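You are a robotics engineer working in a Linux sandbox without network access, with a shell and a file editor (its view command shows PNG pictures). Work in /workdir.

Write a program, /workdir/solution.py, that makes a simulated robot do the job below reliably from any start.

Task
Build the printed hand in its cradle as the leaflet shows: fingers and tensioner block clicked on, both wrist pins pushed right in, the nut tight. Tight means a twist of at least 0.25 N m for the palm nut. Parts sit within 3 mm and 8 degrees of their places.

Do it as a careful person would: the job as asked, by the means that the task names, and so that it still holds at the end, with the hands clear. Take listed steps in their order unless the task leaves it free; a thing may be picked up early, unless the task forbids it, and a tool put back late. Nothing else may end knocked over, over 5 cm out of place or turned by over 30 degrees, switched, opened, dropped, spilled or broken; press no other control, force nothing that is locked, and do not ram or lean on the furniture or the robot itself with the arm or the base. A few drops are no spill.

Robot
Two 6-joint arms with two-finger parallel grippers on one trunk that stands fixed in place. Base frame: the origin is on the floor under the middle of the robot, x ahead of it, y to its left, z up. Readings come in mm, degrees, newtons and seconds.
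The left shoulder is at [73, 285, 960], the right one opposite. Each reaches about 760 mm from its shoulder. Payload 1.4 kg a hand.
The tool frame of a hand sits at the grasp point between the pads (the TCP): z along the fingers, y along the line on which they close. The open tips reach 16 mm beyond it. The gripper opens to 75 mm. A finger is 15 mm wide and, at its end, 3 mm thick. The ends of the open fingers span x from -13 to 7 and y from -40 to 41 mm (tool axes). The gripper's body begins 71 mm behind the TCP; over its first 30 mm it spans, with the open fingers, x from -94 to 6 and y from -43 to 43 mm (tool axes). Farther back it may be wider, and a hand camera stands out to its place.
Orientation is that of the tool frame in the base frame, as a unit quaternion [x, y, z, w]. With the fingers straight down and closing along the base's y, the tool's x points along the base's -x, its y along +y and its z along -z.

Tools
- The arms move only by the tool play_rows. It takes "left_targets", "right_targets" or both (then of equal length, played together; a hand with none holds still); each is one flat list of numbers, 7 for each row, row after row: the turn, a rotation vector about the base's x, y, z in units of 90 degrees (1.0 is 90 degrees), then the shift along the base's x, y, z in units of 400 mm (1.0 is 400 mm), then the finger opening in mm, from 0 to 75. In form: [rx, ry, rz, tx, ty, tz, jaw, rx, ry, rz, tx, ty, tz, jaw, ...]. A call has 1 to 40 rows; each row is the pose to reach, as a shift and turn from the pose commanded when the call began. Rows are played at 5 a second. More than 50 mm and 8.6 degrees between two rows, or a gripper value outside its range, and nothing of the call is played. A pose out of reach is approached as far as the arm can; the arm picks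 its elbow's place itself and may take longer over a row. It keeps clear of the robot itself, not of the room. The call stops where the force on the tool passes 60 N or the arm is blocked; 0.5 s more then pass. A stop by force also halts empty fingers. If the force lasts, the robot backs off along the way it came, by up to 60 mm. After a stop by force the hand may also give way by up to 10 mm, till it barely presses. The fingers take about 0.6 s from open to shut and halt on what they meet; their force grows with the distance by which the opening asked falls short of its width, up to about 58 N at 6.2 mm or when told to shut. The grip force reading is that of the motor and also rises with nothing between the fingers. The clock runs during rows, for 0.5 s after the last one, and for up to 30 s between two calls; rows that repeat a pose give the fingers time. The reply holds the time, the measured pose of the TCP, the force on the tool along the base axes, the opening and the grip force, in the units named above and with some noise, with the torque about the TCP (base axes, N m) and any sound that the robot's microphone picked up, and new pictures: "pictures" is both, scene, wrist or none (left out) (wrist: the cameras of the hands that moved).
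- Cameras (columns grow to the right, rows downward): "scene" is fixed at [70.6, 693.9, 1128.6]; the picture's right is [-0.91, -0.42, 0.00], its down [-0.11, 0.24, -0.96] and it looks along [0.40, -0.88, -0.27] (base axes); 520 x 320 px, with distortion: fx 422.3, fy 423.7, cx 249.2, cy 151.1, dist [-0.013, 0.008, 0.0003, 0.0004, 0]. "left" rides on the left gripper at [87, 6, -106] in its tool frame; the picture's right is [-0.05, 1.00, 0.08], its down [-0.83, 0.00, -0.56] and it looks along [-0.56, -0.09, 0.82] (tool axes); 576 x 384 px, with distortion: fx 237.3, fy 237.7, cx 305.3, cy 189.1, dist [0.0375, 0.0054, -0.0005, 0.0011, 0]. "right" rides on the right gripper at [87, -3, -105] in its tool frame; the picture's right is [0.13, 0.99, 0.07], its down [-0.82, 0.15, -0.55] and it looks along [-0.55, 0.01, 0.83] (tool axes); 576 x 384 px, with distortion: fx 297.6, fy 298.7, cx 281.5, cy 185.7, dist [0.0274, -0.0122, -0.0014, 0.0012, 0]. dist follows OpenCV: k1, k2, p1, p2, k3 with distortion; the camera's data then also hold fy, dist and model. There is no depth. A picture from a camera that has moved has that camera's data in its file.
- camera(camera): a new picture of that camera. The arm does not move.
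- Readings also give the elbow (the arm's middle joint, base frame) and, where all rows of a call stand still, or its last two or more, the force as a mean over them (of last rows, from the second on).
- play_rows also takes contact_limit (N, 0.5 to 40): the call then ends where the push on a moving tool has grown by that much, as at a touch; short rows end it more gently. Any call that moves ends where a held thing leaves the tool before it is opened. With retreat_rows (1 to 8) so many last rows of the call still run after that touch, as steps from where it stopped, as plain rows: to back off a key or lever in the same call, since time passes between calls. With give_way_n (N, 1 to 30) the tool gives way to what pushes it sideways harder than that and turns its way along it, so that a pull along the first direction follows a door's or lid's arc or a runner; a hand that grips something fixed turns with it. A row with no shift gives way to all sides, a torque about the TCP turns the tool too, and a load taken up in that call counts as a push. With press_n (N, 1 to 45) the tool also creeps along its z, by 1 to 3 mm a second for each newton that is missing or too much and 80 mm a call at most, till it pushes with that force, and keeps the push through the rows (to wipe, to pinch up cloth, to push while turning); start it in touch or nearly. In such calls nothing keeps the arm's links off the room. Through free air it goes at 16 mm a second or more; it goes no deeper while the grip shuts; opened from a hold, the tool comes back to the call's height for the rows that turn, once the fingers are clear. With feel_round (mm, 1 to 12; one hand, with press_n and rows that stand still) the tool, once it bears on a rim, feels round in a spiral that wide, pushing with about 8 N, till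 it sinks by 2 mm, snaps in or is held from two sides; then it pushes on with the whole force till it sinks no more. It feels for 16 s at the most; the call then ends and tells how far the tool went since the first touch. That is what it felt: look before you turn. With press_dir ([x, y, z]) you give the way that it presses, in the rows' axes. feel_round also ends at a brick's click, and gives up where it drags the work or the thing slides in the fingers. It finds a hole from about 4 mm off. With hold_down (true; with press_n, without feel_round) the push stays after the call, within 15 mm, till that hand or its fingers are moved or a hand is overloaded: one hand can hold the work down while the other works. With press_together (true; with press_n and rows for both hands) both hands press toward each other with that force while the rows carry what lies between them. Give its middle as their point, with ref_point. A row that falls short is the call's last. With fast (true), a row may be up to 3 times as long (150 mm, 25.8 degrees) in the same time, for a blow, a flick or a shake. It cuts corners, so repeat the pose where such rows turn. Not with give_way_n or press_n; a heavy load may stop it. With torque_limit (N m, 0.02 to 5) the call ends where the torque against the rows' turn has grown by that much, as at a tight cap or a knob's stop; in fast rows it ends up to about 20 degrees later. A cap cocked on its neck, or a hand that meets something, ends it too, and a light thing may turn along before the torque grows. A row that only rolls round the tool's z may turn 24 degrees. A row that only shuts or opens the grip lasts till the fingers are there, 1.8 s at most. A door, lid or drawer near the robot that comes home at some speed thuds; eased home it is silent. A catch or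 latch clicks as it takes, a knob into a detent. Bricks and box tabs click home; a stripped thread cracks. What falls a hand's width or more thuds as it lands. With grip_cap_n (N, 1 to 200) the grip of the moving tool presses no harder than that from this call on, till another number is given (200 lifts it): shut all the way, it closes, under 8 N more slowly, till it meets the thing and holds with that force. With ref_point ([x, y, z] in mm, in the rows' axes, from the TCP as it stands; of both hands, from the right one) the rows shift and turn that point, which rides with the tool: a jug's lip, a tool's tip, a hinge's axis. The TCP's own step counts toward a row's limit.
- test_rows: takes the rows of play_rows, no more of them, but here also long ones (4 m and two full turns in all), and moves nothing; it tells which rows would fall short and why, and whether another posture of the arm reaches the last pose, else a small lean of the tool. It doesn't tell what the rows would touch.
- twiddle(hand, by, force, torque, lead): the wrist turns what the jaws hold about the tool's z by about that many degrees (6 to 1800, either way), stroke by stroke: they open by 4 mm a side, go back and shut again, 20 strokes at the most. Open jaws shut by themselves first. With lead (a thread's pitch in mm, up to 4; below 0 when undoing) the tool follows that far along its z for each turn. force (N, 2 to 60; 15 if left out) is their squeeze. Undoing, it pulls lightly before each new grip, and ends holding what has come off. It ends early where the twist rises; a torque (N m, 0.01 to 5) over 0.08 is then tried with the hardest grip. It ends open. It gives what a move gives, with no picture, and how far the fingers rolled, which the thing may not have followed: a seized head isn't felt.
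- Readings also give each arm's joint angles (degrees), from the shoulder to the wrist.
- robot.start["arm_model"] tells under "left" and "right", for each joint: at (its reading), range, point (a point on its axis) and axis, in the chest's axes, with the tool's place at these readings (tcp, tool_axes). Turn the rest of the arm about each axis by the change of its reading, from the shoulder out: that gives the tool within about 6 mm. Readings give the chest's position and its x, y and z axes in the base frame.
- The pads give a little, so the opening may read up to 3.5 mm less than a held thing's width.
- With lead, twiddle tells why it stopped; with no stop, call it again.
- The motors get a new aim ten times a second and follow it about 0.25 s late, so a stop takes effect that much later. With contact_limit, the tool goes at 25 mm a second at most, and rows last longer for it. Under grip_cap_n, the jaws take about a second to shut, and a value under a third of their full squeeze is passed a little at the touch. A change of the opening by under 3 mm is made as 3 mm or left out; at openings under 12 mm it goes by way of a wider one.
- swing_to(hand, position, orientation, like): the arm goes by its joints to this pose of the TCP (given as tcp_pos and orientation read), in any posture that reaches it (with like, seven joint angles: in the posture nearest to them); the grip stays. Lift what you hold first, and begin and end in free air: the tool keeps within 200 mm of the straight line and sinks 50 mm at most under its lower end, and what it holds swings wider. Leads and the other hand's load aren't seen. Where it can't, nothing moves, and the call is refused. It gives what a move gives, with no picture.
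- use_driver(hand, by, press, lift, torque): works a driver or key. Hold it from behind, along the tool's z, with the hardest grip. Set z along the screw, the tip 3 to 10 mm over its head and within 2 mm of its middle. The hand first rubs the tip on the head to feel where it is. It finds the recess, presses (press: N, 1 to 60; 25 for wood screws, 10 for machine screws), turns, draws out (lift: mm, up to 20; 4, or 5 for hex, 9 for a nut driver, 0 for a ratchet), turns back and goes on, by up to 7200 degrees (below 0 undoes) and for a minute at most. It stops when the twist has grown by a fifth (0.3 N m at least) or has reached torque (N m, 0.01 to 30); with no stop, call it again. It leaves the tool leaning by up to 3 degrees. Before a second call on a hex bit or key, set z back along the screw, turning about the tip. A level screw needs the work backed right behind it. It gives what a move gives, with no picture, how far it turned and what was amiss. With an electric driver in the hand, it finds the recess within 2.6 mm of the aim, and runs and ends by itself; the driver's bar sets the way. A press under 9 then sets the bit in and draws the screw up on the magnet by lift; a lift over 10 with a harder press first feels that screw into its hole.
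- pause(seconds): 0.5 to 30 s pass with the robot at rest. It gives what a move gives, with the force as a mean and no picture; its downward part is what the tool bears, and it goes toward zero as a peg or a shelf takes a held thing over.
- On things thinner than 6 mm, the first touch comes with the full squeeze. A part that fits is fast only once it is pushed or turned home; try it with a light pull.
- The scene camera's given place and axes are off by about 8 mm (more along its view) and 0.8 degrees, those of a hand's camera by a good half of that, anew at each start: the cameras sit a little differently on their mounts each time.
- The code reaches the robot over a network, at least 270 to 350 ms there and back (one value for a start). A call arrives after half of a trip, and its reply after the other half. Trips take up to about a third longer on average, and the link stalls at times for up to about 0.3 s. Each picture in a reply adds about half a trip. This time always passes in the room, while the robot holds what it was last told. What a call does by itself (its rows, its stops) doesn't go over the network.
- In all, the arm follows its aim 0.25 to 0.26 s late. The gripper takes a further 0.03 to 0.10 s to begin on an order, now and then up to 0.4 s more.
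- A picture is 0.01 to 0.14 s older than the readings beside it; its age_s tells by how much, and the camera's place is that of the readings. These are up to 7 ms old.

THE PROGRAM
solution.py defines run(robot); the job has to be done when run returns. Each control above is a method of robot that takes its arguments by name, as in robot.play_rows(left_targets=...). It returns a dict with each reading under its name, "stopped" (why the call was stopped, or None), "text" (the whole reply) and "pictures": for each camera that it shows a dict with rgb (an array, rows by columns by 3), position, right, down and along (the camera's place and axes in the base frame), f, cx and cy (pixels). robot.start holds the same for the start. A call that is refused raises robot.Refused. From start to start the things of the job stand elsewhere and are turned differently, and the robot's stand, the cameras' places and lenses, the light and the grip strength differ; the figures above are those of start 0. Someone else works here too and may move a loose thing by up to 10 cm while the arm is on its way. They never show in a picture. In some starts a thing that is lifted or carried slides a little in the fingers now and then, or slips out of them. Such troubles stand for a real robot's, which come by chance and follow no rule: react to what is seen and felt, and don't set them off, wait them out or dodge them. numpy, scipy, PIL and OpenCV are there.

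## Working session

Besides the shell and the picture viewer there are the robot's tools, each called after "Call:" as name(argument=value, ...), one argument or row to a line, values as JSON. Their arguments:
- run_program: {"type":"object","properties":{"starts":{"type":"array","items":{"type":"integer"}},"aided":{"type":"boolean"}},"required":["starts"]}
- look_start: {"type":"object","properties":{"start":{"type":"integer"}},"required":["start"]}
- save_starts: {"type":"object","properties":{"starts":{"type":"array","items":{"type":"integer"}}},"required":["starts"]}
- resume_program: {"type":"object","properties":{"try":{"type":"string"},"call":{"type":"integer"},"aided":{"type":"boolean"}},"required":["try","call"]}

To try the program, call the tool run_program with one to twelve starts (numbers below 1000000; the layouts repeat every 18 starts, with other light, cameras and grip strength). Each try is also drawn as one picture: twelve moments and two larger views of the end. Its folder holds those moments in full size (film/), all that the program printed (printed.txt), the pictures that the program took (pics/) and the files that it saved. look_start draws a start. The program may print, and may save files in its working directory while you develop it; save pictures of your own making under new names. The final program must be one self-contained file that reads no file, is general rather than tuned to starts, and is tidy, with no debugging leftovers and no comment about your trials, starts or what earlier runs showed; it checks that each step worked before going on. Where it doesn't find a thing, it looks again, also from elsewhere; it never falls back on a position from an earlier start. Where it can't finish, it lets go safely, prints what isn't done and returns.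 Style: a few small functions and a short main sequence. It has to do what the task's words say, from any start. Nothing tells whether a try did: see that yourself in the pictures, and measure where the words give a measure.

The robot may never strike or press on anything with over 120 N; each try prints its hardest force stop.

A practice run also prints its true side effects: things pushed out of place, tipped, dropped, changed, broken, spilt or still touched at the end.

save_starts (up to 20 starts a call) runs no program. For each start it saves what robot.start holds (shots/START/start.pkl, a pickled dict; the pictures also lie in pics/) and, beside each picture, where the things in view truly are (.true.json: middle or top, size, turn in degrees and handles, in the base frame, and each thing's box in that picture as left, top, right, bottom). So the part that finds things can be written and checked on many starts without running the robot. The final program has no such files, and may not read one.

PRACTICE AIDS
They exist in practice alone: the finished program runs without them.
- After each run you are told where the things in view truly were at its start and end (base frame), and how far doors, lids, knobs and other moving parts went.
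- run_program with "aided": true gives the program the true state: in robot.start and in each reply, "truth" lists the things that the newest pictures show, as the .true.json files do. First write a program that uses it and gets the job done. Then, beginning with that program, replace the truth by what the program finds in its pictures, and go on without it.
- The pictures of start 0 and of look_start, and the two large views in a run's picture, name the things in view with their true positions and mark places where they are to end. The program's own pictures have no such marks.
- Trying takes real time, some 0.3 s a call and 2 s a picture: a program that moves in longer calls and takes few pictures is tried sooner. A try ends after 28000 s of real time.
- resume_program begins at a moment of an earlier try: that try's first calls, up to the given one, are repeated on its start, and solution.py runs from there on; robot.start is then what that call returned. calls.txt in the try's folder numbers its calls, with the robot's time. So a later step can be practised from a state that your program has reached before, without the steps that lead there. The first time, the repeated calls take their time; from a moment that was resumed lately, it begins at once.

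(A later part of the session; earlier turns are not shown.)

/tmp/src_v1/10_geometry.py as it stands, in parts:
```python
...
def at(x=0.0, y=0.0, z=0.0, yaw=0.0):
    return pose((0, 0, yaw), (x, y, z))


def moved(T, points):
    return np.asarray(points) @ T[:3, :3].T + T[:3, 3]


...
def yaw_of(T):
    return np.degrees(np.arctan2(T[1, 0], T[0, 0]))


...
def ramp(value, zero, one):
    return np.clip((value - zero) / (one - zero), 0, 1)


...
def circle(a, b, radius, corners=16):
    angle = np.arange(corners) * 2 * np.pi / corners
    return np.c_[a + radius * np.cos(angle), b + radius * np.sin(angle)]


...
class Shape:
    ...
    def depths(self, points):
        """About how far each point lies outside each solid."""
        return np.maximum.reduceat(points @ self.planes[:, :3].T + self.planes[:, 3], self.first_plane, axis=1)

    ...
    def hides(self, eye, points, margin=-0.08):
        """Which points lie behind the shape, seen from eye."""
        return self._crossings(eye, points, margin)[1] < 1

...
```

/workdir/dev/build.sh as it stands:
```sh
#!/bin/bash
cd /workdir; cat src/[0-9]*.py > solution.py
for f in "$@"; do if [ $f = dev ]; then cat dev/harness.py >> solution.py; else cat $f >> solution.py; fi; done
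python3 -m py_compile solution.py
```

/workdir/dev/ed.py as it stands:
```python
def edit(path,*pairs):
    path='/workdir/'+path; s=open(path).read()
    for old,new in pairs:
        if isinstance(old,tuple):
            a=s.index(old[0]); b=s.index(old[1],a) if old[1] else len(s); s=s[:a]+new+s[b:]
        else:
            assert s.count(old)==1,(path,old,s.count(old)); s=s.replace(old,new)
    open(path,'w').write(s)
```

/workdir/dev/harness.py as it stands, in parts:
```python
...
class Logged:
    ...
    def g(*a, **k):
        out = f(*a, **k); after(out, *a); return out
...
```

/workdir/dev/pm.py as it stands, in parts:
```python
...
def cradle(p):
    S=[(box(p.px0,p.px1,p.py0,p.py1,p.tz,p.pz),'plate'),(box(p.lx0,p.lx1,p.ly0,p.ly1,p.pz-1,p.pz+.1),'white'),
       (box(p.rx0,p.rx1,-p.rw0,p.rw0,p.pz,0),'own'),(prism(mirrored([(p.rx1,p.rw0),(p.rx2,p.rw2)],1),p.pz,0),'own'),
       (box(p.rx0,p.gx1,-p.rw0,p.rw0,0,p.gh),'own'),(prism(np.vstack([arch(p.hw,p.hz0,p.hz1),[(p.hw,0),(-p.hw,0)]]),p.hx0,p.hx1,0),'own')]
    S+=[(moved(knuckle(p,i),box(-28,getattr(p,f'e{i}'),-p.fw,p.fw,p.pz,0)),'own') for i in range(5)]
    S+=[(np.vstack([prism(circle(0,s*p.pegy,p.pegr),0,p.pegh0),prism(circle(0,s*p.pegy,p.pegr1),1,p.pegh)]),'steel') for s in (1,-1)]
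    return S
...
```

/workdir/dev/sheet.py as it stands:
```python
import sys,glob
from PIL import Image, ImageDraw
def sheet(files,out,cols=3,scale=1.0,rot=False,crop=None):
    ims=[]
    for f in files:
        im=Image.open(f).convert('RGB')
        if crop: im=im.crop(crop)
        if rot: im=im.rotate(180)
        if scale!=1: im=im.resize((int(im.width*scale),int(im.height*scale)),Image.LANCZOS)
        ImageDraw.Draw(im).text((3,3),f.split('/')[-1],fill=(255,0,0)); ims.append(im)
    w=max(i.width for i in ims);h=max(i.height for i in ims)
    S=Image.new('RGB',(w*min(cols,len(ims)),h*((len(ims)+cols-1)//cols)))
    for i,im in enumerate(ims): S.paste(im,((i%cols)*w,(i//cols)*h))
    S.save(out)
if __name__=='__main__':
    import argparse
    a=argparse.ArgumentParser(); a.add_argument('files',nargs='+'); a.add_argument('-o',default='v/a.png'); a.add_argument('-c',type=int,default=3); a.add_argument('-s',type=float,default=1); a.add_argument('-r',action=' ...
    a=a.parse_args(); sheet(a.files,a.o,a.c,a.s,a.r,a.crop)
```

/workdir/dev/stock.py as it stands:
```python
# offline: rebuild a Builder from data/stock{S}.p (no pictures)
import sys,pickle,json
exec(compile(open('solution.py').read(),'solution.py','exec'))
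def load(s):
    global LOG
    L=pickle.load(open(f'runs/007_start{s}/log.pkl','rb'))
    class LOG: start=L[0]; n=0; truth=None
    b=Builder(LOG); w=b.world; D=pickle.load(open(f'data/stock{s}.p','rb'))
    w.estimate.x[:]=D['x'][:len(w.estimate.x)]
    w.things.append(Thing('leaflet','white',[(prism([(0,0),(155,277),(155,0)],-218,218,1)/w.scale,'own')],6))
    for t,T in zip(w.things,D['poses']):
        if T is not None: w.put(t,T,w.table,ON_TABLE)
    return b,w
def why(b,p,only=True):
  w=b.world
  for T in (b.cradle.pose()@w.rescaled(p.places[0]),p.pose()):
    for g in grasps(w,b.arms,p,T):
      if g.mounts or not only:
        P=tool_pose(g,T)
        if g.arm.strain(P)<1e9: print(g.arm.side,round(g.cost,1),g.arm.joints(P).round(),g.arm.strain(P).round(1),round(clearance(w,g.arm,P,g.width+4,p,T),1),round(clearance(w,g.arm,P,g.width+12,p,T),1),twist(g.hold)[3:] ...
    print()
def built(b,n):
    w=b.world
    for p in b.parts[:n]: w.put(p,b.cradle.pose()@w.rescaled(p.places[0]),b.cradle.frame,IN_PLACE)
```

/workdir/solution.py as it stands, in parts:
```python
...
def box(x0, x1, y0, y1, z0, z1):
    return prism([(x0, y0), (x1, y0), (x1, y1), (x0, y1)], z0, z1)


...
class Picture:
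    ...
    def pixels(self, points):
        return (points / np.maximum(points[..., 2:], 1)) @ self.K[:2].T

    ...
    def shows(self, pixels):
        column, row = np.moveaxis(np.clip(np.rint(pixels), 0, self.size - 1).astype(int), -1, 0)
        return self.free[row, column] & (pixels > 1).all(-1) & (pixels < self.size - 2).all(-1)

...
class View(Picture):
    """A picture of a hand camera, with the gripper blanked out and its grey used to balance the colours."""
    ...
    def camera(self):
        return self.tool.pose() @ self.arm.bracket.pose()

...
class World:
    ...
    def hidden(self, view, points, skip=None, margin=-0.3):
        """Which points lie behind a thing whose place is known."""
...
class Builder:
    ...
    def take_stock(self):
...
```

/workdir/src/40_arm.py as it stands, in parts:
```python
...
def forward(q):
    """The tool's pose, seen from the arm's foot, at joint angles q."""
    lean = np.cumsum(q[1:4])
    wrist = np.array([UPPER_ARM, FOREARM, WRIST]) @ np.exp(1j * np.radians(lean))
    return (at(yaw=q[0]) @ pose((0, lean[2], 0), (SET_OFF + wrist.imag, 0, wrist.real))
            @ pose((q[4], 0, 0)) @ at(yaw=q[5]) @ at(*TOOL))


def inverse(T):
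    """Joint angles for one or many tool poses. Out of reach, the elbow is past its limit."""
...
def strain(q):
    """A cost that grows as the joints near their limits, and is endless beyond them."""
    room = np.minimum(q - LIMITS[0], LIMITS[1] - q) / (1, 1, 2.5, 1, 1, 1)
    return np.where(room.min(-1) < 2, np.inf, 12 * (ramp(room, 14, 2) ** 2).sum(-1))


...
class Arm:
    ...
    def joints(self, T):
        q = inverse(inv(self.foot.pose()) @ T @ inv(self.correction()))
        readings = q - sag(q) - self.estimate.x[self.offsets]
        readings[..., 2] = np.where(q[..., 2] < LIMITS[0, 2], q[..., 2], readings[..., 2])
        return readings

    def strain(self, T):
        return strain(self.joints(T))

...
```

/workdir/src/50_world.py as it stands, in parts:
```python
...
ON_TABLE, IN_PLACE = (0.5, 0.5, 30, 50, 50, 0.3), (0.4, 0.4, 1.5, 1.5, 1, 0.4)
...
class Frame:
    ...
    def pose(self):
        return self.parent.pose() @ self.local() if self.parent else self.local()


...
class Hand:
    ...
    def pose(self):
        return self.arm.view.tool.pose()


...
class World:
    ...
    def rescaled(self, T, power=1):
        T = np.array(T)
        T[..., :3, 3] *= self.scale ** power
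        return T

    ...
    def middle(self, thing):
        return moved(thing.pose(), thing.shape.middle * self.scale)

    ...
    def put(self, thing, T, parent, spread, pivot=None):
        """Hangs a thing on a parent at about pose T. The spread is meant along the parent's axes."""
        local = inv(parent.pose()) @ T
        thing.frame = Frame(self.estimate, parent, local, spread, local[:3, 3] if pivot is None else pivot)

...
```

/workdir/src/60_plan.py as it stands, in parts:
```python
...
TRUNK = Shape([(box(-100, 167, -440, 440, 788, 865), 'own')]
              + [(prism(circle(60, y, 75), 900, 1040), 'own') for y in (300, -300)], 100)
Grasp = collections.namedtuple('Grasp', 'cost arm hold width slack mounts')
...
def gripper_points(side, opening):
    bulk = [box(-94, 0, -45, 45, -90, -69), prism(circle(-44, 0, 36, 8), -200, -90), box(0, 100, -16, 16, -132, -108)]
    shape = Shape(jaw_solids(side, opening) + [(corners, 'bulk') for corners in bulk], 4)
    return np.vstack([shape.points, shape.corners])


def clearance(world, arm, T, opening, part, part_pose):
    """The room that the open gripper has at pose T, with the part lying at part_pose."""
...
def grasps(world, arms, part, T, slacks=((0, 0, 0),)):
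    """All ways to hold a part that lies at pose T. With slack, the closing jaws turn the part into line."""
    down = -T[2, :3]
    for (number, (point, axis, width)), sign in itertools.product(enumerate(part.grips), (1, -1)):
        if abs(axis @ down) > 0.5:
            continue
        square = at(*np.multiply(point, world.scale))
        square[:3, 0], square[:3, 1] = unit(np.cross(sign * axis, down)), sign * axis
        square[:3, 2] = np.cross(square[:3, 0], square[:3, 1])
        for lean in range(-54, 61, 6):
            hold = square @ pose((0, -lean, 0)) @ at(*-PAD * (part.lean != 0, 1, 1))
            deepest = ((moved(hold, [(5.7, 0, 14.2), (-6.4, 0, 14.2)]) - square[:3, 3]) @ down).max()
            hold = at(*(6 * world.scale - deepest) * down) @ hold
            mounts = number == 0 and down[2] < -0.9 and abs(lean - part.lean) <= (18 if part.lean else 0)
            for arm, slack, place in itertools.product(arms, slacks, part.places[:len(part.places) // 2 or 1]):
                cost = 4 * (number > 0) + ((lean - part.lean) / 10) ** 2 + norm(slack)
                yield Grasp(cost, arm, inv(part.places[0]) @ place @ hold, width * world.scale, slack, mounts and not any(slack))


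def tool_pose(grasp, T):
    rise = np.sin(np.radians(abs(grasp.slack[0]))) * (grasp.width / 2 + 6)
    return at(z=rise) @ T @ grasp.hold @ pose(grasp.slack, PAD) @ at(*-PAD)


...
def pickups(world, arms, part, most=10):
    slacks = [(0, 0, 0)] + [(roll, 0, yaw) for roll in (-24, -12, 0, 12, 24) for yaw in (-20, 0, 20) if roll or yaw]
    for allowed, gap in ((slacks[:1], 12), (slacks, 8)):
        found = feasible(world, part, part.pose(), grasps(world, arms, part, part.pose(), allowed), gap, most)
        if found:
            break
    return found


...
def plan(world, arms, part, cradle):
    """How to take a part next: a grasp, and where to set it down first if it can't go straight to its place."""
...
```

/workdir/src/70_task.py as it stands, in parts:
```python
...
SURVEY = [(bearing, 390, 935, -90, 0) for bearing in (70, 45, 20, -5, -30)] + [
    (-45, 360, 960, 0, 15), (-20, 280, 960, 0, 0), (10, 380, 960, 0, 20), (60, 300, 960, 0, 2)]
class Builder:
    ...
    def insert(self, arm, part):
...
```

```bash
cd /workdir
grep -h "stroke" runs/015_start18/log.txt | cut -c1-150 | head -14; cat dev/t_plan.py; python3 - <<'EOF'
import json,glob,numpy as np
allp=[]
for s in range(18):
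    seen={}
    for f in glob.glob(f'/workdir/shots/{s}/**/*.true.json',recursive=True):
        d=json.load(open(f)); d=d if isinstance(d,list) else d.get('things',d)
        for t in d:
            c=t.get('centre') or t.get('middle') or t.get('top'); seen[tuple(np.round(c))]=t['name']
    P=np.array(list(seen)); r=np.minimum(np.hypot(P[:,0]-60,P[:,1]-300),np.hypot(P[:,0]-60,P[:,1]+300))
    print(s,len(P),'near',[(int(p[0]),int(p[1])) for p in P[P[:,0]<250]],'far',[(int(p[0]),int(p[1]),int(x)) for p,x in zip(P[r>570],r[r>570])])
EOF
```

```text
     stroke 0 245 h=8.1 24.0 0.08/-1.1 0.04/0.3 0.06/2.0 0.08/2.9 [ 3.4  7.5 -0.7 -2.4 -0.5  3.4] [-1.9 -0.2  1.6]
     stroke 1 245 h=10.9 24.2 0.08/-1.0 0.06/0.5 0.08/2.2 0.07/2.7 [ 3.2  7.5 -0.7 -0.3  0.9  0.4] [2.9 0.4 0. ]
     stroke 2 238 h=10.8 24.2 0.05/-0.8 0.04/0.6 0.09/2.3 0.10/3.1 [ 3.3  8.3 -0.8  1.7 -0.4 -0.5] [1.2 0.8 0.4]
     stroke 3 238 h=7.3 24.2 0.06/-0.5 0.11/1.1 0.06/2.4 0.14/2.8 [ 2.1  7.4  0.1 -6.2  2.2 -1.7] [ 4.8 -2.   1.9]
     stroke 4 245 h=7.4 0.0 0.02/-1.1 0.04/0.8 0.02/2.3 0.05/2.8 [ 6.2  7.3  0.  -3.7 -9.   2.2] [ 4.1 -0.3  1.6]
     stroke 5 245 h=7.4 0.0 0.05/-1.0 0.07/0.9 0.07/2.3 0.05/2.5 [ 5.8  7.7 -0.7 -3.2 -5.8 16.1] [ 2.9 -1.7 -1.1]
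     stroke 6 245 h=7.3 0.1 0.04/-1.0 0.06/0.8 0.06/2.7 0.07/2.6 [ 4.9  5.7 -0.  -8.2 -6.2  3.9] [ 3.  -0.7 -0.5]
     stroke 7 245 h=7.2 0.8 0.01/-1.4 0.06/0.5 0.06/2.4 0.02/2.3 [ 5.2  5.3  0.1 -7.7 -6.4 10.9] [-1.2 -1.   0.1]
     stroke 8 245 h=7.2 0.0 0.03/-1.1 0.05/0.7 0.05/2.3 0.04/2.5 [ 5.4  5.9 -0.  -7.7 -7.7  4.7] [ 3.2 -0.5 -0.4]
     stroke 9 245 h=7.1 0.1 0.08/-1.1 0.05/0.7 0.04/2.1 0.10/2.5 [ 4.5  5.5  0.3 -9.9 -4.9  5.9] [ 5.4 -2.3 -1.5]
     stroke 10 245 h=7.0 0.8 0.06/-1.3 0.07/0.7 0.03/2.4 0.09/2.6 [ 4.7  5.9  0.  -7.8 -4.   3.4] [ 2.4 -1.1 -2.1]
     stroke 11 245 h=6.9 0.0 0.06/-1.1 0.00/0.7 0.06/2.6 0.05/2.6 [ 4.7  5.7  0.4 -9.  -4.   5.3] [ 0.9 -1.1 -0.5]
     stroke 12 245 h=6.9 0.0 0.05/-1.0 0.08/0.9 0.07/2.4 0.04/2.2 [ 4.   6.   0.1 -7.2 -1.9  6.2] [ 3.3 -0.7 -0.4]
     stroke 13 245 h=6.9 0.6 0.05/-1.1 0.04/0.8 0.04/2.4 0.02/2.5 [ 4.8  5.8  0.1 -9.9 -5.3  6.7] [ 1.1 -0.6 -0.3]
# offline: survey data -> take_stock -> plan every part
import sys,pickle,json
exec(compile(open('solution.py').read(),'solution.py','exec'))
for s in sys.argv[1:]:
    L=pickle.load(open(f'runs/007_start{s}/log.pkl','rb'))
    class LOG: start=L[0]; n=0; truth=None
    b=Builder(LOG); b.survey=lambda arm:[View(arm,r['pictures'][arm.side],75) for r in L[1:] if arm.side in r['pictures']]
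    b.take_stock(); w=b.world
    tr=json.load(open(f'shots/{int(s)%18}/pics/000_scene.true.json'))['things']
    print(s,'off truth:',[(p.name,round(d)) for p in b.parts if p.frame and p.name not in('nut','tensioner block') and (d:=min(norm(w.middle(p)[:2]-np.array(u['centre'][:2])) for u in tr))>8])
    pickle.dump(dict(x=w.estimate.x,poses=[t.pose() if t.frame else None for t in w.things]),open(f'data/stock{s}.p','wb'))
    for p in b.parts:
        for k in range(3):
            if not p.frame: break
            g,relay=plan(w,b.arms,p,b.cradle)
            if relay is None: break
            w.put(p,relay,w.table,ON_TABLE)
        w.put(p,b.cradle.pose()@w.rescaled(p.places[0]),b.cradle.frame,IN_PLACE)
0 16 near [] far [(618, 162, 574), (477, -737, 604), (616, -106, 588), (565, 11, 581)]
1 16 near [(223, -268), (238, -629)] far [(574, -555, 573)]
2 16 near [(239, 29), (197, -331), (192, -545), (248, -474)] far []
3 16 near [(234, -111), (183, -349), (226, 6), (140, -631), (176, -756)] far [(633, 9, 642), (282, -850, 593)]
4 16 near [(249, -320), (237, -588)] far [(477, -723, 593)]
5 16 near [] far [(656, 8, 663), (590, -633, 625)]
6 16 near [] far [(691, -341, 632), (686, 97, 658), (639, -59, 627), (649, -586, 654), (623, -493, 595), (631, -126, 596)]
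7 16 near [] far [(567, 650, 616), (615, -30, 617), (636, 367, 579)]
8 16 near [(230, -307), (239, -751)] far [(590, 30, 594), (531, -699, 617)]
9 16 near [] far [(667, 8, 673), (642, -146, 602), (487, -746, 617)]
10 16 near [] far [(605, -47, 600)]
11 16 near [] far [(646, 356, 588), (615, 526, 599), (587, 41, 587), (692, 251, 633)]
12 16 near [] far [(659, 153, 616)]
13 16 near [(243, -324), (245, -252)] far [(516, -695, 603)]
14 16 near [] far [(709, 534, 689), (630, 581, 635), (609, -66, 596)]
15 16 near [(178, -252), (183, -187), (201, -482)] far [(649, -1, 660)]
16 16 near [] far [(697, 34, 690), (463, -715, 578)]
17 16 near [(246, -390), (239, -265)] far [(586, 65, 576), (483, -686, 572), (634, -504, 609), (576, -656, 626)]
```

```bash
cd /workdir && ls runs | grep 015; for s in 25 26 22; do grep -h -E "stroke|tighten" runs/015_start$s/log.txt | cut -c1-130 | head -13; echo; done
```

```text
015_start18
015_start25
015_start26
015_start30
     stroke 0 245 h=8.2 24.4 0.06/0.7 0.07/0.9 0.07/0.7 0.06/0.8 [ 0.3 -0.4 -0.3 -0.8 -0.9  3.2] [ 3.5 -1.2  2.4]
     stroke 1 245 h=8.7 24.1 0.03/0.8 0.03/0.4 0.02/0.5 0.04/0.6 [ 0.2 -0.2 -0.   0.2 -0.4  2.6] [ 3.6 -1.2  1.9]
     stroke 2 245 h=6.9 24.4 0.05/0.3 0.08/0.5 0.02/0.4 0.07/0.9 [ 0.4  0.1 -0.7  0.3 -0.8 -0.6] [ 4.6 -1.5  3.8]
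     stroke 3 245 h=6.2 24.4 0.02/0.3 0.06/0.5 0.05/0.7 0.07/0.7 [ 0.2 -0.3 -0.3 -0.4 -0.2  1.8] [ 1.8 -0.9  3. ]
     stroke 4 245 h=5.8 24.3 0.04/0.5 0.07/0.3 0.08/0.2 0.02/0.5 [ 0.  -0.1 -0.4 -0.4 -0.2  0.4] [ 2.3 -0.1  3. ]
     stroke 5 245 h=5.0 24.4 0.06/0.4 0.11/0.6 0.06/0.4 0.02/0.4 [ 0.2 -0.5 -0.  -0.4 -0.3  1.8] [ 3.3 -1.3  3.7]
     stroke 6 245 h=4.7 24.4 0.06/0.6 0.04/0.4 0.06/0.7 0.03/0.6 [ 0.2 -0.5  0.1 -1.2 -0.2  1.6] [ 3.4 -1.8  3.7]
     stroke 7 245 h=3.5 24.4 0.04/0.7 0.04/0.3 0.07/0.5 0.01/0.4 [ 0.1 -0.5  0.2 -0.6  0.1  1.8] [ 0.9 -1.   2.6]
     stroke 8 245 h=2.7 24.6 0.08/1.1 0.18/1.8 0.30/2.3 0.33/2.2 [ 0.4  0.5 -1.9  4.5 -0.3  3. ] [ 1.7 -0.7  5.5]
     stroke 9 245 h=2.4 24.4 0.17/1.5 0.38/2.6 0.30/1.9 0.21/1.9 [-0.1  0.4 -1.7  3.7  0.1  2.4] [3.2 0.4 2.5]
     stroke 10 245 h=2.5 0.4 0.26/1.8 0.26/2.2 0.05/0.2 -0.03/0.0 [ -1.1  -3.2 -37.7 -12.9  11.4   2.2] [0.6 0.8 0.5]
     stroke 11 245 h=2.1 0.0 0.22/1.1 0.00/0.0 0.02/0.1 0.06/-0.2 [-2.6 -0.4  1.1 -2.9 14.   2. ] [ 6.2 -4.2  0.4]
     stroke 12 245 h=2.5 24.4 0.28/2.0 0.29/1.6 0.21/1.7 0.25/1.7 [-0.2 -0.6 -1.4 -1.4 -0.1  2.5] [ 0.7 -1.1  2.8]


grep: runs/015_start22/log.txt: No such file or directory
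```

```bash
cd /workdir && export OMP_NUM_THREADS=1 OPENBLAS_NUM_THREADS=1 && python3 - <<'EOF'
import sys; sys.path.insert(0,'dev')
from ed import edit
edit('src/60_plan.py',("""            for arm, slack, place in itertools.product(arms, slacks, part.places[:len(part.places) // 2 or 1]):
""","""            for arm, slack, place in itertools.product(arms, allowed, part.places[:len(part.places) // 2 or 1]):
"""),("""        square = at(*np.multiply(point, world.scale))
""","""        allowed = [slack for slack in slacks if np.radians(abs(slack[0])) * width < np.ptp(part.shape.corners @ down) / 2]
        square = at(*np.multiply(point, world.scale))
"""))
EOF
dev/build.sh; cat > dev/t_reach.py <<'EOF'
exec(open('dev/stock.py').read())
b,w=load(18); print(w.level,w.scale)
for t in w.things: t.frame=None
spots=[(178,-252),(183,-187),(183,-349),(200,-330),(223,-268),(245,-300),(140,-631),(201,-482),(605,-47),(633,9),(660,8),(697,34),(709,534)]
print(' '*16,*['%9s'%('%d,%d'%s) for s in spots])
for i in map(int,sys.argv[1:]):
    p=b.parts[i]; row=[]
    for x,y in spots:
        s=''
        for yaw in range(0,180,20):
            w.put(p,at(x,y,w.level,yaw)@w.rescaled(at(*-moved(p.rests[0],p.shape.middle)[:2])@p.rests[0]),w.table,ON_TABLE)
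            f=pickups(w,b.arms,p,1); s+='.' if not f else 'o' if any(f[0].slack) else 'O' if f[0].cost>20 else '#'
        row.append(s)
    p.frame=None; print('%-16s'%p.name,*row,flush=True)
EOF
(timeout 560 python3 dev/t_reach.py 0 3 10 11 > /tmp/a.txt &) ; timeout 560 python3 dev/t_reach.py 12 13 14 15 17; sleep 5; cat /tmp/a.txt
```

```text
743.5463158702389 0.980881561584822
                  178,-252  183,-187  183,-349  200,-330  223,-268  245,-300  140,-631  201,-482   605,-47     633,9     660,8    697,34   709,534
cover            ...OO#... ...O##O.. ...O##O.. ..O####O. .######## ######### ######### ######### .O####### ..####### ..O#####. ......... .........
nut              ######### ######### ######### ######### ######### ######### ######### ######### ######### ######### OOOOOOOOO ......... .........
cuff             #####ooo# ######### ######OO# ######### ######### ######### ######### ######### ######### ####O#### O##OOO### OOOOOO### OOOoOOOO#
first wrist pin  ##o###### ##o###### ##o###### ######### ######### ######### ######### ######### OOOO#OOOO OOOOOOOOO OOOOOOOOo oooooo... OOoo..oo.
tensioner block  ##OOOOOOO ##OO##OO# ##OOOOOO# ###O##### ######### ######### ######### ######### ######### ######### O###OO### ......... o.o......
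743.5463158702389 0.980881561584822
                  178,-252  183,-187  183,-349  200,-330  223,-268  245,-300  140,-631  201,-482   605,-47     633,9     660,8    697,34   709,534
palm             ...oooo## ...oooO## ...oooO## o###Oo### ######### ######### ######### ######### #####oo## ####ooo## ####o.ooo ###o..... ###o.....
orange link      ##OOOOoO# ##OO##OO# ##OOOOOO# ######### ######### ######### ######### ######### ######### ######### O###OO### ......... o.o......
purple tip       ##OOOOOOO ###O##OO# ###OOOOOO ######### ######### ######### ######### ######### ######### ######### O###OO### oo.....o. o.oo.....
tendon bar       #OoOOOOoO ##o####O# ##OOOO#O# ###O##### ######### ######### ######### ######### ######### ######### O###OO### ......... .........
```

```bash
cd /workdir && export OMP_NUM_THREADS=1 OPENBLAS_NUM_THREADS=1 && python3 - <<'EOF'
import json,glob,numpy as np
for s in range(18):
    seen={}
    for f in glob.glob(f'/workdir/shots/{s}/**/*.true.json',recursive=True):
        for t in json.load(open(f))['things']: seen[tuple(np.round(t['centre']))]=t['name'],t['yaw']
    for p,(n,yaw) in seen.items():
        r=min(np.hypot(p[0]-60,p[1]-300),np.hypot(p[0]-60,p[1]+300))
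        if r>640 or p[0]<205: print(s,n,list(map(int,p)),int(r),int(yaw),end=' | ')
print()
exec(open('dev/stock.py').read())
for s,i in ((20,10),(21,11),(19,7),(30,12)):
    b,w=load(s); p=b.parts[i]; built(b,i)
    f=pickups(w,b.arms,p); print(s,p.name,w.middle(p).round(),round(yaw_of(p.pose())),round(w.level),len(f),[(g.arm.side,round(g.cost),g.slack,round(g.width)) for g in f[:3]], plan(w,b.arms,p,b.cradle)[0] is not None)
EOF
```

```text
2 thumb tip [197, -331, 756] 140 -137 | 2 finger tip [192, -545, 756] 278 128 | 3 tendon bar [183, -349, 739] 132 5 | 3 forearm cuff [633, 9, 756] 642 -120 | 3 finger tip [140, -631, 741] 340 -23 | 3 finger tip [176, -756, 741] 470 -79 | 5 forearm cuff [656, 8, 758] 663 -113 | 6 forearm cuff [686, 97, 773] 658 -155 | 6 finger link [649, -586, 757] 654 -147 | 9 forearm cuff [667, 8, 772] 673 1 | 14 printed palm [709, 534, 758] 689 -54 | 15 tendon bar [178, -252, 742] 127 -121 | 15 forearm cuff [649, -1, 762] 660 -116 | 15 finger tip [183, -187, 744] 167 -128 | 15 finger link [201, -482, 744] 230 80 | 16 forearm cuff [697, 34, 759] 690 -148 | 
20 purple tip [ 196. -331.  757.] -1 749 0 [] False
21 tendon bar [ 183. -350.  739.] -85 733 0 [] False
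19 yellow tip [ 223. -270.  750.] 162 742 1 [('right', 9, (0, 0, 0), 14)] True
30 cover [659. 154. 748.] 122 744 0 [] False
```

```bash
cd /workdir && export OMP_NUM_THREADS=1 OPENBLAS_NUM_THREADS=1 && cat >> dev/stock.py <<'EOF'
def blockers(b,p,n=6,gap=8,slacks=None):
    w=b.world; T=p.pose(); out=[]
    slacks=slacks or [(r,0,y) for r in (-24,-12,0,12,24) for y in (-20,0,20)]
    for g in grasps(w,b.arms,p,T,slacks):
        P=tool_pose(g,T); st=g.arm.strain(P)
        if st<1e9: out.append((clearance(w,g.arm,P,g.width+gap,p,T),st,g,P))
    out.sort(key=lambda o:-o[0]); things=w.things
    for c,st,g,P in out[:n]:
        w.things=[]; who=[('table/trunk',round(clearance(w,g.arm,P,g.width+gap,p,T),1))]
        for t in things:
            w.things=[t]; r=clearance(w,g.arm,P,g.width+gap,p,T)
            if r<min(1,who[0][1]-.06): who.append((t.name,round(r,1)))
        w.things=things
        print('  ',g.arm.side,'w%.0f'%g.width,g.slack,'z',P[:3,2].round(2),'x',P[:3,0].round(2),'st %.0f'%st,g.arm.joints(P).round(),[(a,float(x)) for a,x in who])
EOF
python3 - <<'EOF'
exec(open('dev/stock.py').read())
for s,i in ((20,10),(21,11),(30,12)):
    b,w=load(s); p=b.parts[i]; built(b,i); print(s,p.name,b.cradle.pose()[:3,3].round()); blockers(b,p)
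EOF
```

```text
20 purple tip [ 343. -350.  766.]
   right w14 (12, 0, -20) z [ 0.14 -0.21 -0.97] x [-0.94 -0.33 -0.06] st 8 [  6.   2. 147.  26.  12. -12.] [('table/trunk', -0.3)]
   right w14 (0, 0, 20) z [ 0.1  -0.   -0.99] x [-0.93  0.35 -0.1 ] st 6 [-16.   4. 145.  29.  -2.   7.] [('table/trunk', -0.4)]
   right w14 (0, 0, 0) z [ 0.1  -0.   -0.99] x [-0.99  0.01 -0.1 ] st 6 [-11.   3. 145.  29.  -2.  -9.] [('table/trunk', -0.4)]
   right w14 (-12, 0, 20) z [ 0.14  0.2  -0.97] x [-0.93  0.35 -0.06] st 5 [-27.   7. 142.  32. -14.  -5.] [('table/trunk', -0.8)]
   right w14 (0, 0, -20) z [ 0.1  -0.   -0.99] x [-0.94 -0.33 -0.1 ] st 7 [ -7.   3. 146.  29.  -1. -24.] [('table/trunk', -0.4), ('cradle', -0.8)]
   right w14 (24, 0, 0) z [-0.01 -0.41 -0.91] x [-1.    0.01 -0.  ] st 3 [ 11.  14. 138.  37.  23.  14.] [('table/trunk', -1.1)]
21 tendon bar [ 344. -353.  750.]
   right w12 (0, 0, 0) z [-0.1  -0.   -0.99] x [-0.99 -0.08  0.1 ] st 3 [-13.  18. 138.  33.   1. -21.] [('table/trunk', -1.6)]
   right w12 (0, 0, 20) z [-0.1  -0.   -0.99] x [-0.96  0.26  0.1 ] st 3 [-17.  18. 137.  34.   2.  -5.] [('table/trunk', -1.6), ('cradle', -1.7), ('tendon bar', -1.8)]
   right w12 (-12, 0, 20) z [-0.08  0.2  -0.98] x [-0.96  0.26  0.14] st 2 [-27.  21. 134.  38.  -8. -15.] [('table/trunk', -2.1)]
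   right w12 (12, 0, -20) z [-0.05 -0.2  -0.98] x [-0.9  -0.41  0.13] st 5 [  2.  15. 143.  28.  11. -27.] [('table/trunk', -2.4)]
   right w12 (-12, 0, 0) z [-0.12  0.2  -0.97] x [-0.99 -0.08  0.1 ] st 1 [-23.  21. 133.  40.  -9. -31.] [('table/trunk', -2.6)]
   right w12 (12, 0, 0) z [-0.19 -0.22 -0.96] x [-0.97 -0.08  0.21] st 2 [ -2.  22. 134.  37.  12. -10.] [('table/trunk', -2.4), ('cradle', -2.6)]
30 cover [ 461. -114.  764.]
   left w50 (0, 0, -20) z [ 0.43  0.26 -0.87] x [-0.51 -0.73 -0.47] st 9 [-17.  75.  22.  58. -21. -64.] [('table/trunk', 0.4), ('cover', -0.9)]
   left w50 (0, 0, -20) z [ 0.5   0.31 -0.81] x [-0.46 -0.7  -0.55] st 2 [-19.  69.  36.  45. -26. -64.] [('table/trunk', -0.5), ('cover', -0.9)]
   left w50 (0, 0, -20) z [ 0.57  0.35 -0.74] x [-0.41 -0.67 -0.63] st 0 [-20.  65.  46.  35. -31. -63.] [('table/trunk', -1.3)]
   left w50 (0, 0, -20) z [ 0.63  0.39 -0.67] x [-0.35 -0.63 -0.7 ] st 0 [-21.  63.  54.  25. -36. -61.] [('table/trunk', -2.1)]
   left w50 (0, 0, 0) z [ 0.5   0.31 -0.81] x [-0.68 -0.43 -0.59] st 7 [-19.  74.  25.  51. -26. -45.] [('table/trunk', 5.6), ('cuff', -2.7)]
   left w50 (0, 0, -20) z [ 0.35  0.21 -0.91] x [0.54 0.75 0.38] st 10 [-23.  76.  25.  59. -19. 108.] [('table/trunk', 1.4), ('cover', -4.0)]
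```

```bash
cd /workdir && export OMP_NUM_THREADS=1 OPENBLAS_NUM_THREADS=1 && python3 - <<'EOF'
import sys; sys.path.insert(0,'dev')
from ed import edit
edit('src/60_plan.py',("""                cost = 4 * (number > 0) + ((lean - part.lean) / 10) ** 2 + norm(slack)
                yield Grasp(cost, arm, inv(part.places[0]) @ place @ hold, width * world.scale, slack, mounts and not any(slack))
""","""                cost = 4 * (number > 0) + ((lean - part.lean) / 10) ** 2 + norm(slack)
                across = (width * world.scale + 14 * abs(np.sin(np.radians(slack[2])))) / np.cos(np.radians(slack[2]))
                yield Grasp(cost, arm, inv(part.places[0]) @ place @ hold, across, slack, mounts and not any(slack))
"""),("for yaw in (-20, 0, 20) if","for yaw in (-40, -20, 0, 20, 40) if"),("box(0, 100, -16, 16, -132, -108)","box(0, 99, -20, 20, -131, -112)"))
EOF
dev/build.sh; (python3 - <<'EOF'
exec(open('dev/stock.py').read())
for s,i in ((20,10),(21,11),(30,12)):
    b,w=load(s); p=b.parts[i]; built(b,i); print(s,p.name,b.cradle.pose()[:3,3].round()); blockers(b,p,4,slacks=[(r,0,y) for r in (-24,-12,0,12,24) for y in (-40,-20,0,20,40)])
EOF
) > /tmp/a.txt & python3 - <<'EOF'
import sys,pickle,json
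exec(compile(open('solution.py').read(),'solution.py','exec'))
for s,names in ((19,['green link']),(24,['orange link','purple tip','tendon bar']),(32,['palm','tendon bar'])):
    L=pickle.load(open(f'runs/007_start{s}/log.pkl','rb'))
    class LOG: start=L[0]; n=0; truth=None
    b=Builder(LOG); V={arm:[View(arm,r['pictures'][arm.side],75) for r in L[1:] if arm.side in r['pictures']] for arm in b.arms}
    b.survey=lambda arm:V[arm]; views=sum(V.values(),[])
    b.take_stock(); w=b.world
    tr=json.load(open(f'shots/{int(s)%18}/pics/000_scene.true.json'))['things']
    print(s,[p.name for p in b.parts if not p.frame],b.cradle.pose()[:2,3].round())
    for u in tr:
        c=np.array(u['centre'],float)
        if min(norm(w.middle(p)[:2]-c[:2]) for p in b.parts if p.frame)>12:
            print('  ',u['name'],c,'in cradle',moved(inv(b.cradle.pose()),c).round(),[(views.index(v),round(norm(v.camera()[:3,3]-c)),bool(w.hidden(v,c[None])[0])) for v in views if v.shows(v.pixels(moved(inv(v.camera()),c))) and moved(inv(v.camera()),c)[2]>0])
EOF
wait; cat /tmp/a.txt
```

```text
19 ['green link'] [ 378. -289.]
   finger link [ 238. -629.  750.] in cradle [-181. -321.  -10.] [(1, 1299, False), (5, 816, False), (9, 317, False), (17, 351, False)]
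24 ['orange link', 'purple tip', 'tendon bar'] [ 505. -247.]
   tendon bar [ 691. -341.  756.] in cradle [ 181. -104.  -10.] [(5, 698, False), (9, 741, False), (10, 581, False), (11, 434, False), (16, 464, False)]
   thumb tip [639. -59. 757.] in cradle [144. 180.  -9.] [(4, 414, False), (6, 598, False), (10, 740, False), (11, 582, False), (12, 437, False), (14, 487, False), (15, 550, False), (16, 516, False)]
   finger link [ 649. -586.  757.] in cradle [ 126. -347.   -9.] [(5, 858, False), (6, 982, False), (9, 618, False), (10, 465, False), (16, 488, False), (17, 583, False)]
32 ['palm', 'tendon bar'] [457. 211.]
   printed palm [709. 534. 758.] in cradle [239. 333.  -1.] [(6, 642, False), (14, 863, False), (15, 981, False)]
   tendon bar [630. 581. 747.] in cradle [158. 377. -12.] [(0, 603, False), (1, 457, False), (7, 479, False), (8, 577, False), (9, 1412, False), (14, 866, False), (15, 988, False)]
20 purple tip [ 343. -350.  766.]
   right w14 (0, 0, 0) z [ 0.1  -0.   -0.99] x [-0.99  0.01 -0.1 ] st 6 [-11.   3. 145.  29.  -2.  -9.] [('table/trunk', 0.9)]
   right w20 (0, 0, 20) z [ 0.1  -0.   -0.99] x [-0.93  0.35 -0.1 ] st 6 [-16.   4. 145.  29.  -2.   7.] [('table/trunk', 0.9)]
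   right w20 (12, 0, -20) z [ 0.14 -0.21 -0.97] x [-0.94 -0.33 -0.06] st 8 [  6.   2. 147.  27.  12. -12.] [('table/trunk', 0.1)]
   right w14 (-12, 0, 0) z [ 0.11  0.21 -0.97] x [-0.99  0.01 -0.1 ] st 4 [-22.   7. 141.  34. -14. -20.] [('table/trunk', -0.4)]
21 tendon bar [ 344. -353.  750.]
   right w12 (0, 0, 0) z [-0.1  -0.   -0.99] x [-0.99 -0.08  0.1 ] st 3 [-13.  18. 138.  33.   1. -21.] [('table/trunk', -0.4)]
   right w18 (-12, 0, 20) z [-0.08  0.2  -0.98] x [-0.96  0.26  0.14] st 2 [-27.  20. 134.  38.  -8. -15.] [('table/trunk', -1.1)]
   right w18 (0, 0, 20) z [-0.    0.01 -1.  ] x [-0.96  0.26  0.  ] st 5 [-19.  13. 143.  28.  -1.  -8.] [('table/trunk', -1.4)]
   right w12 (0, 0, 0) z [-0.    0.01 -1.  ] x [-1.   -0.08  0.  ] st 5 [-15.  12. 143.  27.  -1. -23.] [('table/trunk', -1.4)]
30 cover [ 461. -114.  764.]
   left w50 (0, 0, 0) z [ 0.5   0.31 -0.81] x [-0.68 -0.43 -0.59] st 7 [-19.  74.  25.  51. -26. -45.] [('table/trunk', 5.6), ('cuff', 0.6)]
   left w58 (0, 0, -20) z [ 0.43  0.26 -0.87] x [-0.51 -0.73 -0.47] st 9 [-17.  75.  22.  58. -21. -64.] [('table/trunk', -0.4)]
   left w58 (0, 0, -20) z [ 0.35  0.21 -0.91] x [0.54 0.75 0.38] st 10 [-23.  76.  25.  59. -19. 108.] [('table/trunk', 0.8), ('cover', -1.4)]
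   left w58 (0, 0, -20) z [ 0.5   0.31 -0.81] x [-0.46 -0.7  -0.55] st 2 [-19.  69.  36.  45. -26. -64.] [('table/trunk', -1.4)]
```

```bash
cd /workdir && export OMP_NUM_THREADS=1 OPENBLAS_NUM_THREADS=1 && cat > dev/t_cover.py <<'EOF'
exec(open('dev/stock.py').read())
import glob
print(sorted(round(json.load(open(f))['f']) for f in glob.glob('shots/*/pics/000_[lr]*t.json'))[::3])
b,w=load(18); arm=b.arms[1]; L=pickle.load(open('runs/007_start18/log.pkl','rb'))
v=View(arm,L[0]['pictures']['right'],75); sign=-1
cells=np.array([(x,y,750) for x in range(130,770,20) for y in range(-900,41,20) if np.hypot(x-60,y+300)<700 and (x>165 or y<-450)],float)
def P(bearing,distance,height,roll,lean): return at(yaw=sign*bearing)@pose((0,180-lean,0),(distance,0,height-960))@at(yaw=-sign*roll)
def quality(c):
    C=arm.foot.base@P(*c)@arm.bracket.base; ok=0
    for d in circle(0,0,18,6):
        p=cells+(*d,0); s=moved(inv(C),p); ok=ok+(v.shows(v.pixels(s))&(s[:,2]>0)&~TRUNK.hides(C[:3,3],p,-7))
    return (ok==6)*ramp(norm(cells-C[:3,3],axis=1),520,280)
def safe(c):
    T=arm.foot.base@P(*c); pts=moved(T,gripper_points('right',75))
    return strain(inverse(P(*c)))<4 and TRUNK.depths(pts).min()>20 and (pts[:,0]-0.56*(pts[:,2]-750)).max()<530
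C=[c for c in itertools.product(range(-70,91,10),(200,260,320,380,440,500,560),(900,940),(-90,-45,0,45,90),(-15,0,15,30)) if safe(c)]
Q=np.array([quality(c) for c in C]); print(len(C))
def score(rows): 
    s=np.sort(np.array(rows+[0*rows[0]]),axis=0); return s[-1],s[-2]
def report(rows):
    a,c=score(rows); print('best: mean %.2f  <.3: %.2f <.6: %.2f; second mean %.2f <.3: %.2f'%(a.mean(),(a<.3).mean(),(a<.6).mean(),c.mean(),(c<.3).mean()))
first=[quality(c) for c in SURVEY]; report(first)
def value(a,c,Q): A=np.maximum(a,Q); B=np.maximum(c,np.minimum(a,Q)); return (np.sqrt(A)+0.5*np.sqrt(B)).mean(1)
def choose(base,n):
    sel=[]
    for it in range(4*n):
        if len(sel)==n: sel.pop(0)
        sel.append(value(*score(base+[Q[i] for i in sel]+[0*Q[0]]),Q).argmax())
    print(sorted(C[i] for i in sel)); report([Q[i] for i in sel]); report(base+[Q[i] for i in sel]); return [Q[i] for i in sel]
choose([0.7*f for f in first],8)
f2=choose([],9); choose([0.7*f for f in f2],8)
EOF
python3 dev/t_cover.py
```

```text
[237, 242, 246, 249, 256, 261, 263, 265, 269, 273, 288, 305]
2132
best: mean 0.68  <.3: 0.08 <.6: 0.31; second mean 0.43 <.3: 0.35
[(-30, 380, 900, -45, 15), (-10, 500, 900, 0, 30), (0, 260, 900, -45, 0), (10, 500, 900, -45, 15), (30, 380, 900, 90, 0), (40, 560, 900, 0, 30), (60, 440, 900, 0, 15), (60, 500, 900, 90, 15)]
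best: mean 0.84  <.3: 0.04 <.6: 0.08; second mean 0.35 <.3: 0.49
best: mean 0.86  <.3: 0.00 <.6: 0.07; second mean 0.61 <.3: 0.03
[(-50, 320, 900, 90, 0), (-20, 500, 900, -45, 15), (-10, 320, 900, -45, 0), (0, 440, 900, 0, 30), (30, 200, 900, 0, 0), (30, 320, 900, 0, 15), (30, 500, 900, 0, 30), (60, 320, 900, -45, 0), (60, 440, 900, 0, 30)]
best: mean 0.86  <.3: 0.01 <.6: 0.10; second mean 0.56 <.3: 0.16
best: mean 0.86  <.3: 0.01 <.6: 0.10; second mean 0.56 <.3: 0.16
[(-40, 320, 900, -90, 0), (-20, 380, 900, -90, 0), (-10, 500, 900, 0, 30), (10, 500, 900, -45, 15), (20, 320, 900, 90, 0), (40, 560, 900, 0, 30), (60, 500, 900, -45, 15), (70, 380, 900, 90, 0)]
best: mean 0.85  <.3: 0.04 <.6: 0.08; second mean 0.31 <.3: 0.55
best: mean 0.88  <.3: 0.00 <.6: 0.03; second mean 0.65 <.3: 0.02
```

```bash
cd /workdir && export OMP_NUM_THREADS=1 OPENBLAS_NUM_THREADS=1 && python3 - <<'EOF'
exec(open('dev/stock.py').read())
b,w=load(21); p=b.parts[11]; built(b,11); T=p.pose(); arm=b.arms[1]
for g in grasps(w,[arm],p,T):
    P=tool_pose(g,T)
    if g.width<20 and arm.strain(P)<1e9 and P[0,2]>-.55:
        pts=gripper_points('right',20); out=[]
        for X_ in (P,arm.foot.base@forward(arm.joints(P))):
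            d=TRUNK.depths(moved(X_,pts)); i,j=np.unravel_index(d.argmin(),d.shape); out+=[d.min(0)[[0,2]].round(),pts[i].round()]
        d=b.cradle.shape.depths(moved(inv(b.cradle.pose())@P,pts)/w.scale).min(1)
        print(P[:3,2].round(2),*out,'cradle',d.min().round(1),pts[d.argmin()].round(),round(clearance(w,arm,P,20,p,T),1))
EOF
python3 dev/sheet.py --help 2>/dev/null | head -0; python3 -c "
import cv2
im=cv2.imread('/workdir/shots/3/pics/000_scene.png'); cv2.imwrite('/workdir/v/a.png',cv2.resize(im,None,fx=2,fy=2,interpolation=cv2.INTER_CUBIC))"
```

```text
[ 0.81  0.07 -0.59] [-38.   0.] [ -19.   25. -159.] [-38.  -1.] [  10.   20. -112.] cradle 26.0 [ 6. 13. 14.] -26.6
[-0.5  -0.04 -0.87] [16. 25.] [  65.   20. -112.] [18. 34.] [  6.  17. -12.] cradle -14.4 [-64.  13. -53.] -19.5
[-0.41 -0.03 -0.91] [11. 10.] [  99.   20. -112.] [16. 20.] [  6.  18. -14.] cradle -14.7 [-58. -13. -45.] -18.5
[-0.31 -0.02 -0.95] [6. 1.] [  99.   20. -125.] [11.  7.] [  99.   20. -112.] cradle -7.7 [-55. -13. -42.] -11.4
[-0.21 -0.01 -0.98] [2. 1.] [  99.   20. -131.] [ 6. -2.] [  99.   20. -129.] cradle -1.7 [-55. -13. -42.] -5.3
[-0.1  -0.   -0.99] [-1. 10.] [  30.  -20. -112.] [2. 4.] [  34.  -20. -112.] cradle 4.5 [-53. -12. -39.] -0.4
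[-0.    0.01 -1.  ] [-4. 20.] [  97.  -20. -112.] [-3. 14.] [  26.  -20. -112.] cradle 9.8 [-53. -12. -39.] -1.4
[ 0.1   0.01 -0.99] [-15.  22.] [  99.  -20. -112.] [-10.  20.] [  99.  -20. -112.] cradle 15.6 [-53. -12. -39.] -4.9
```

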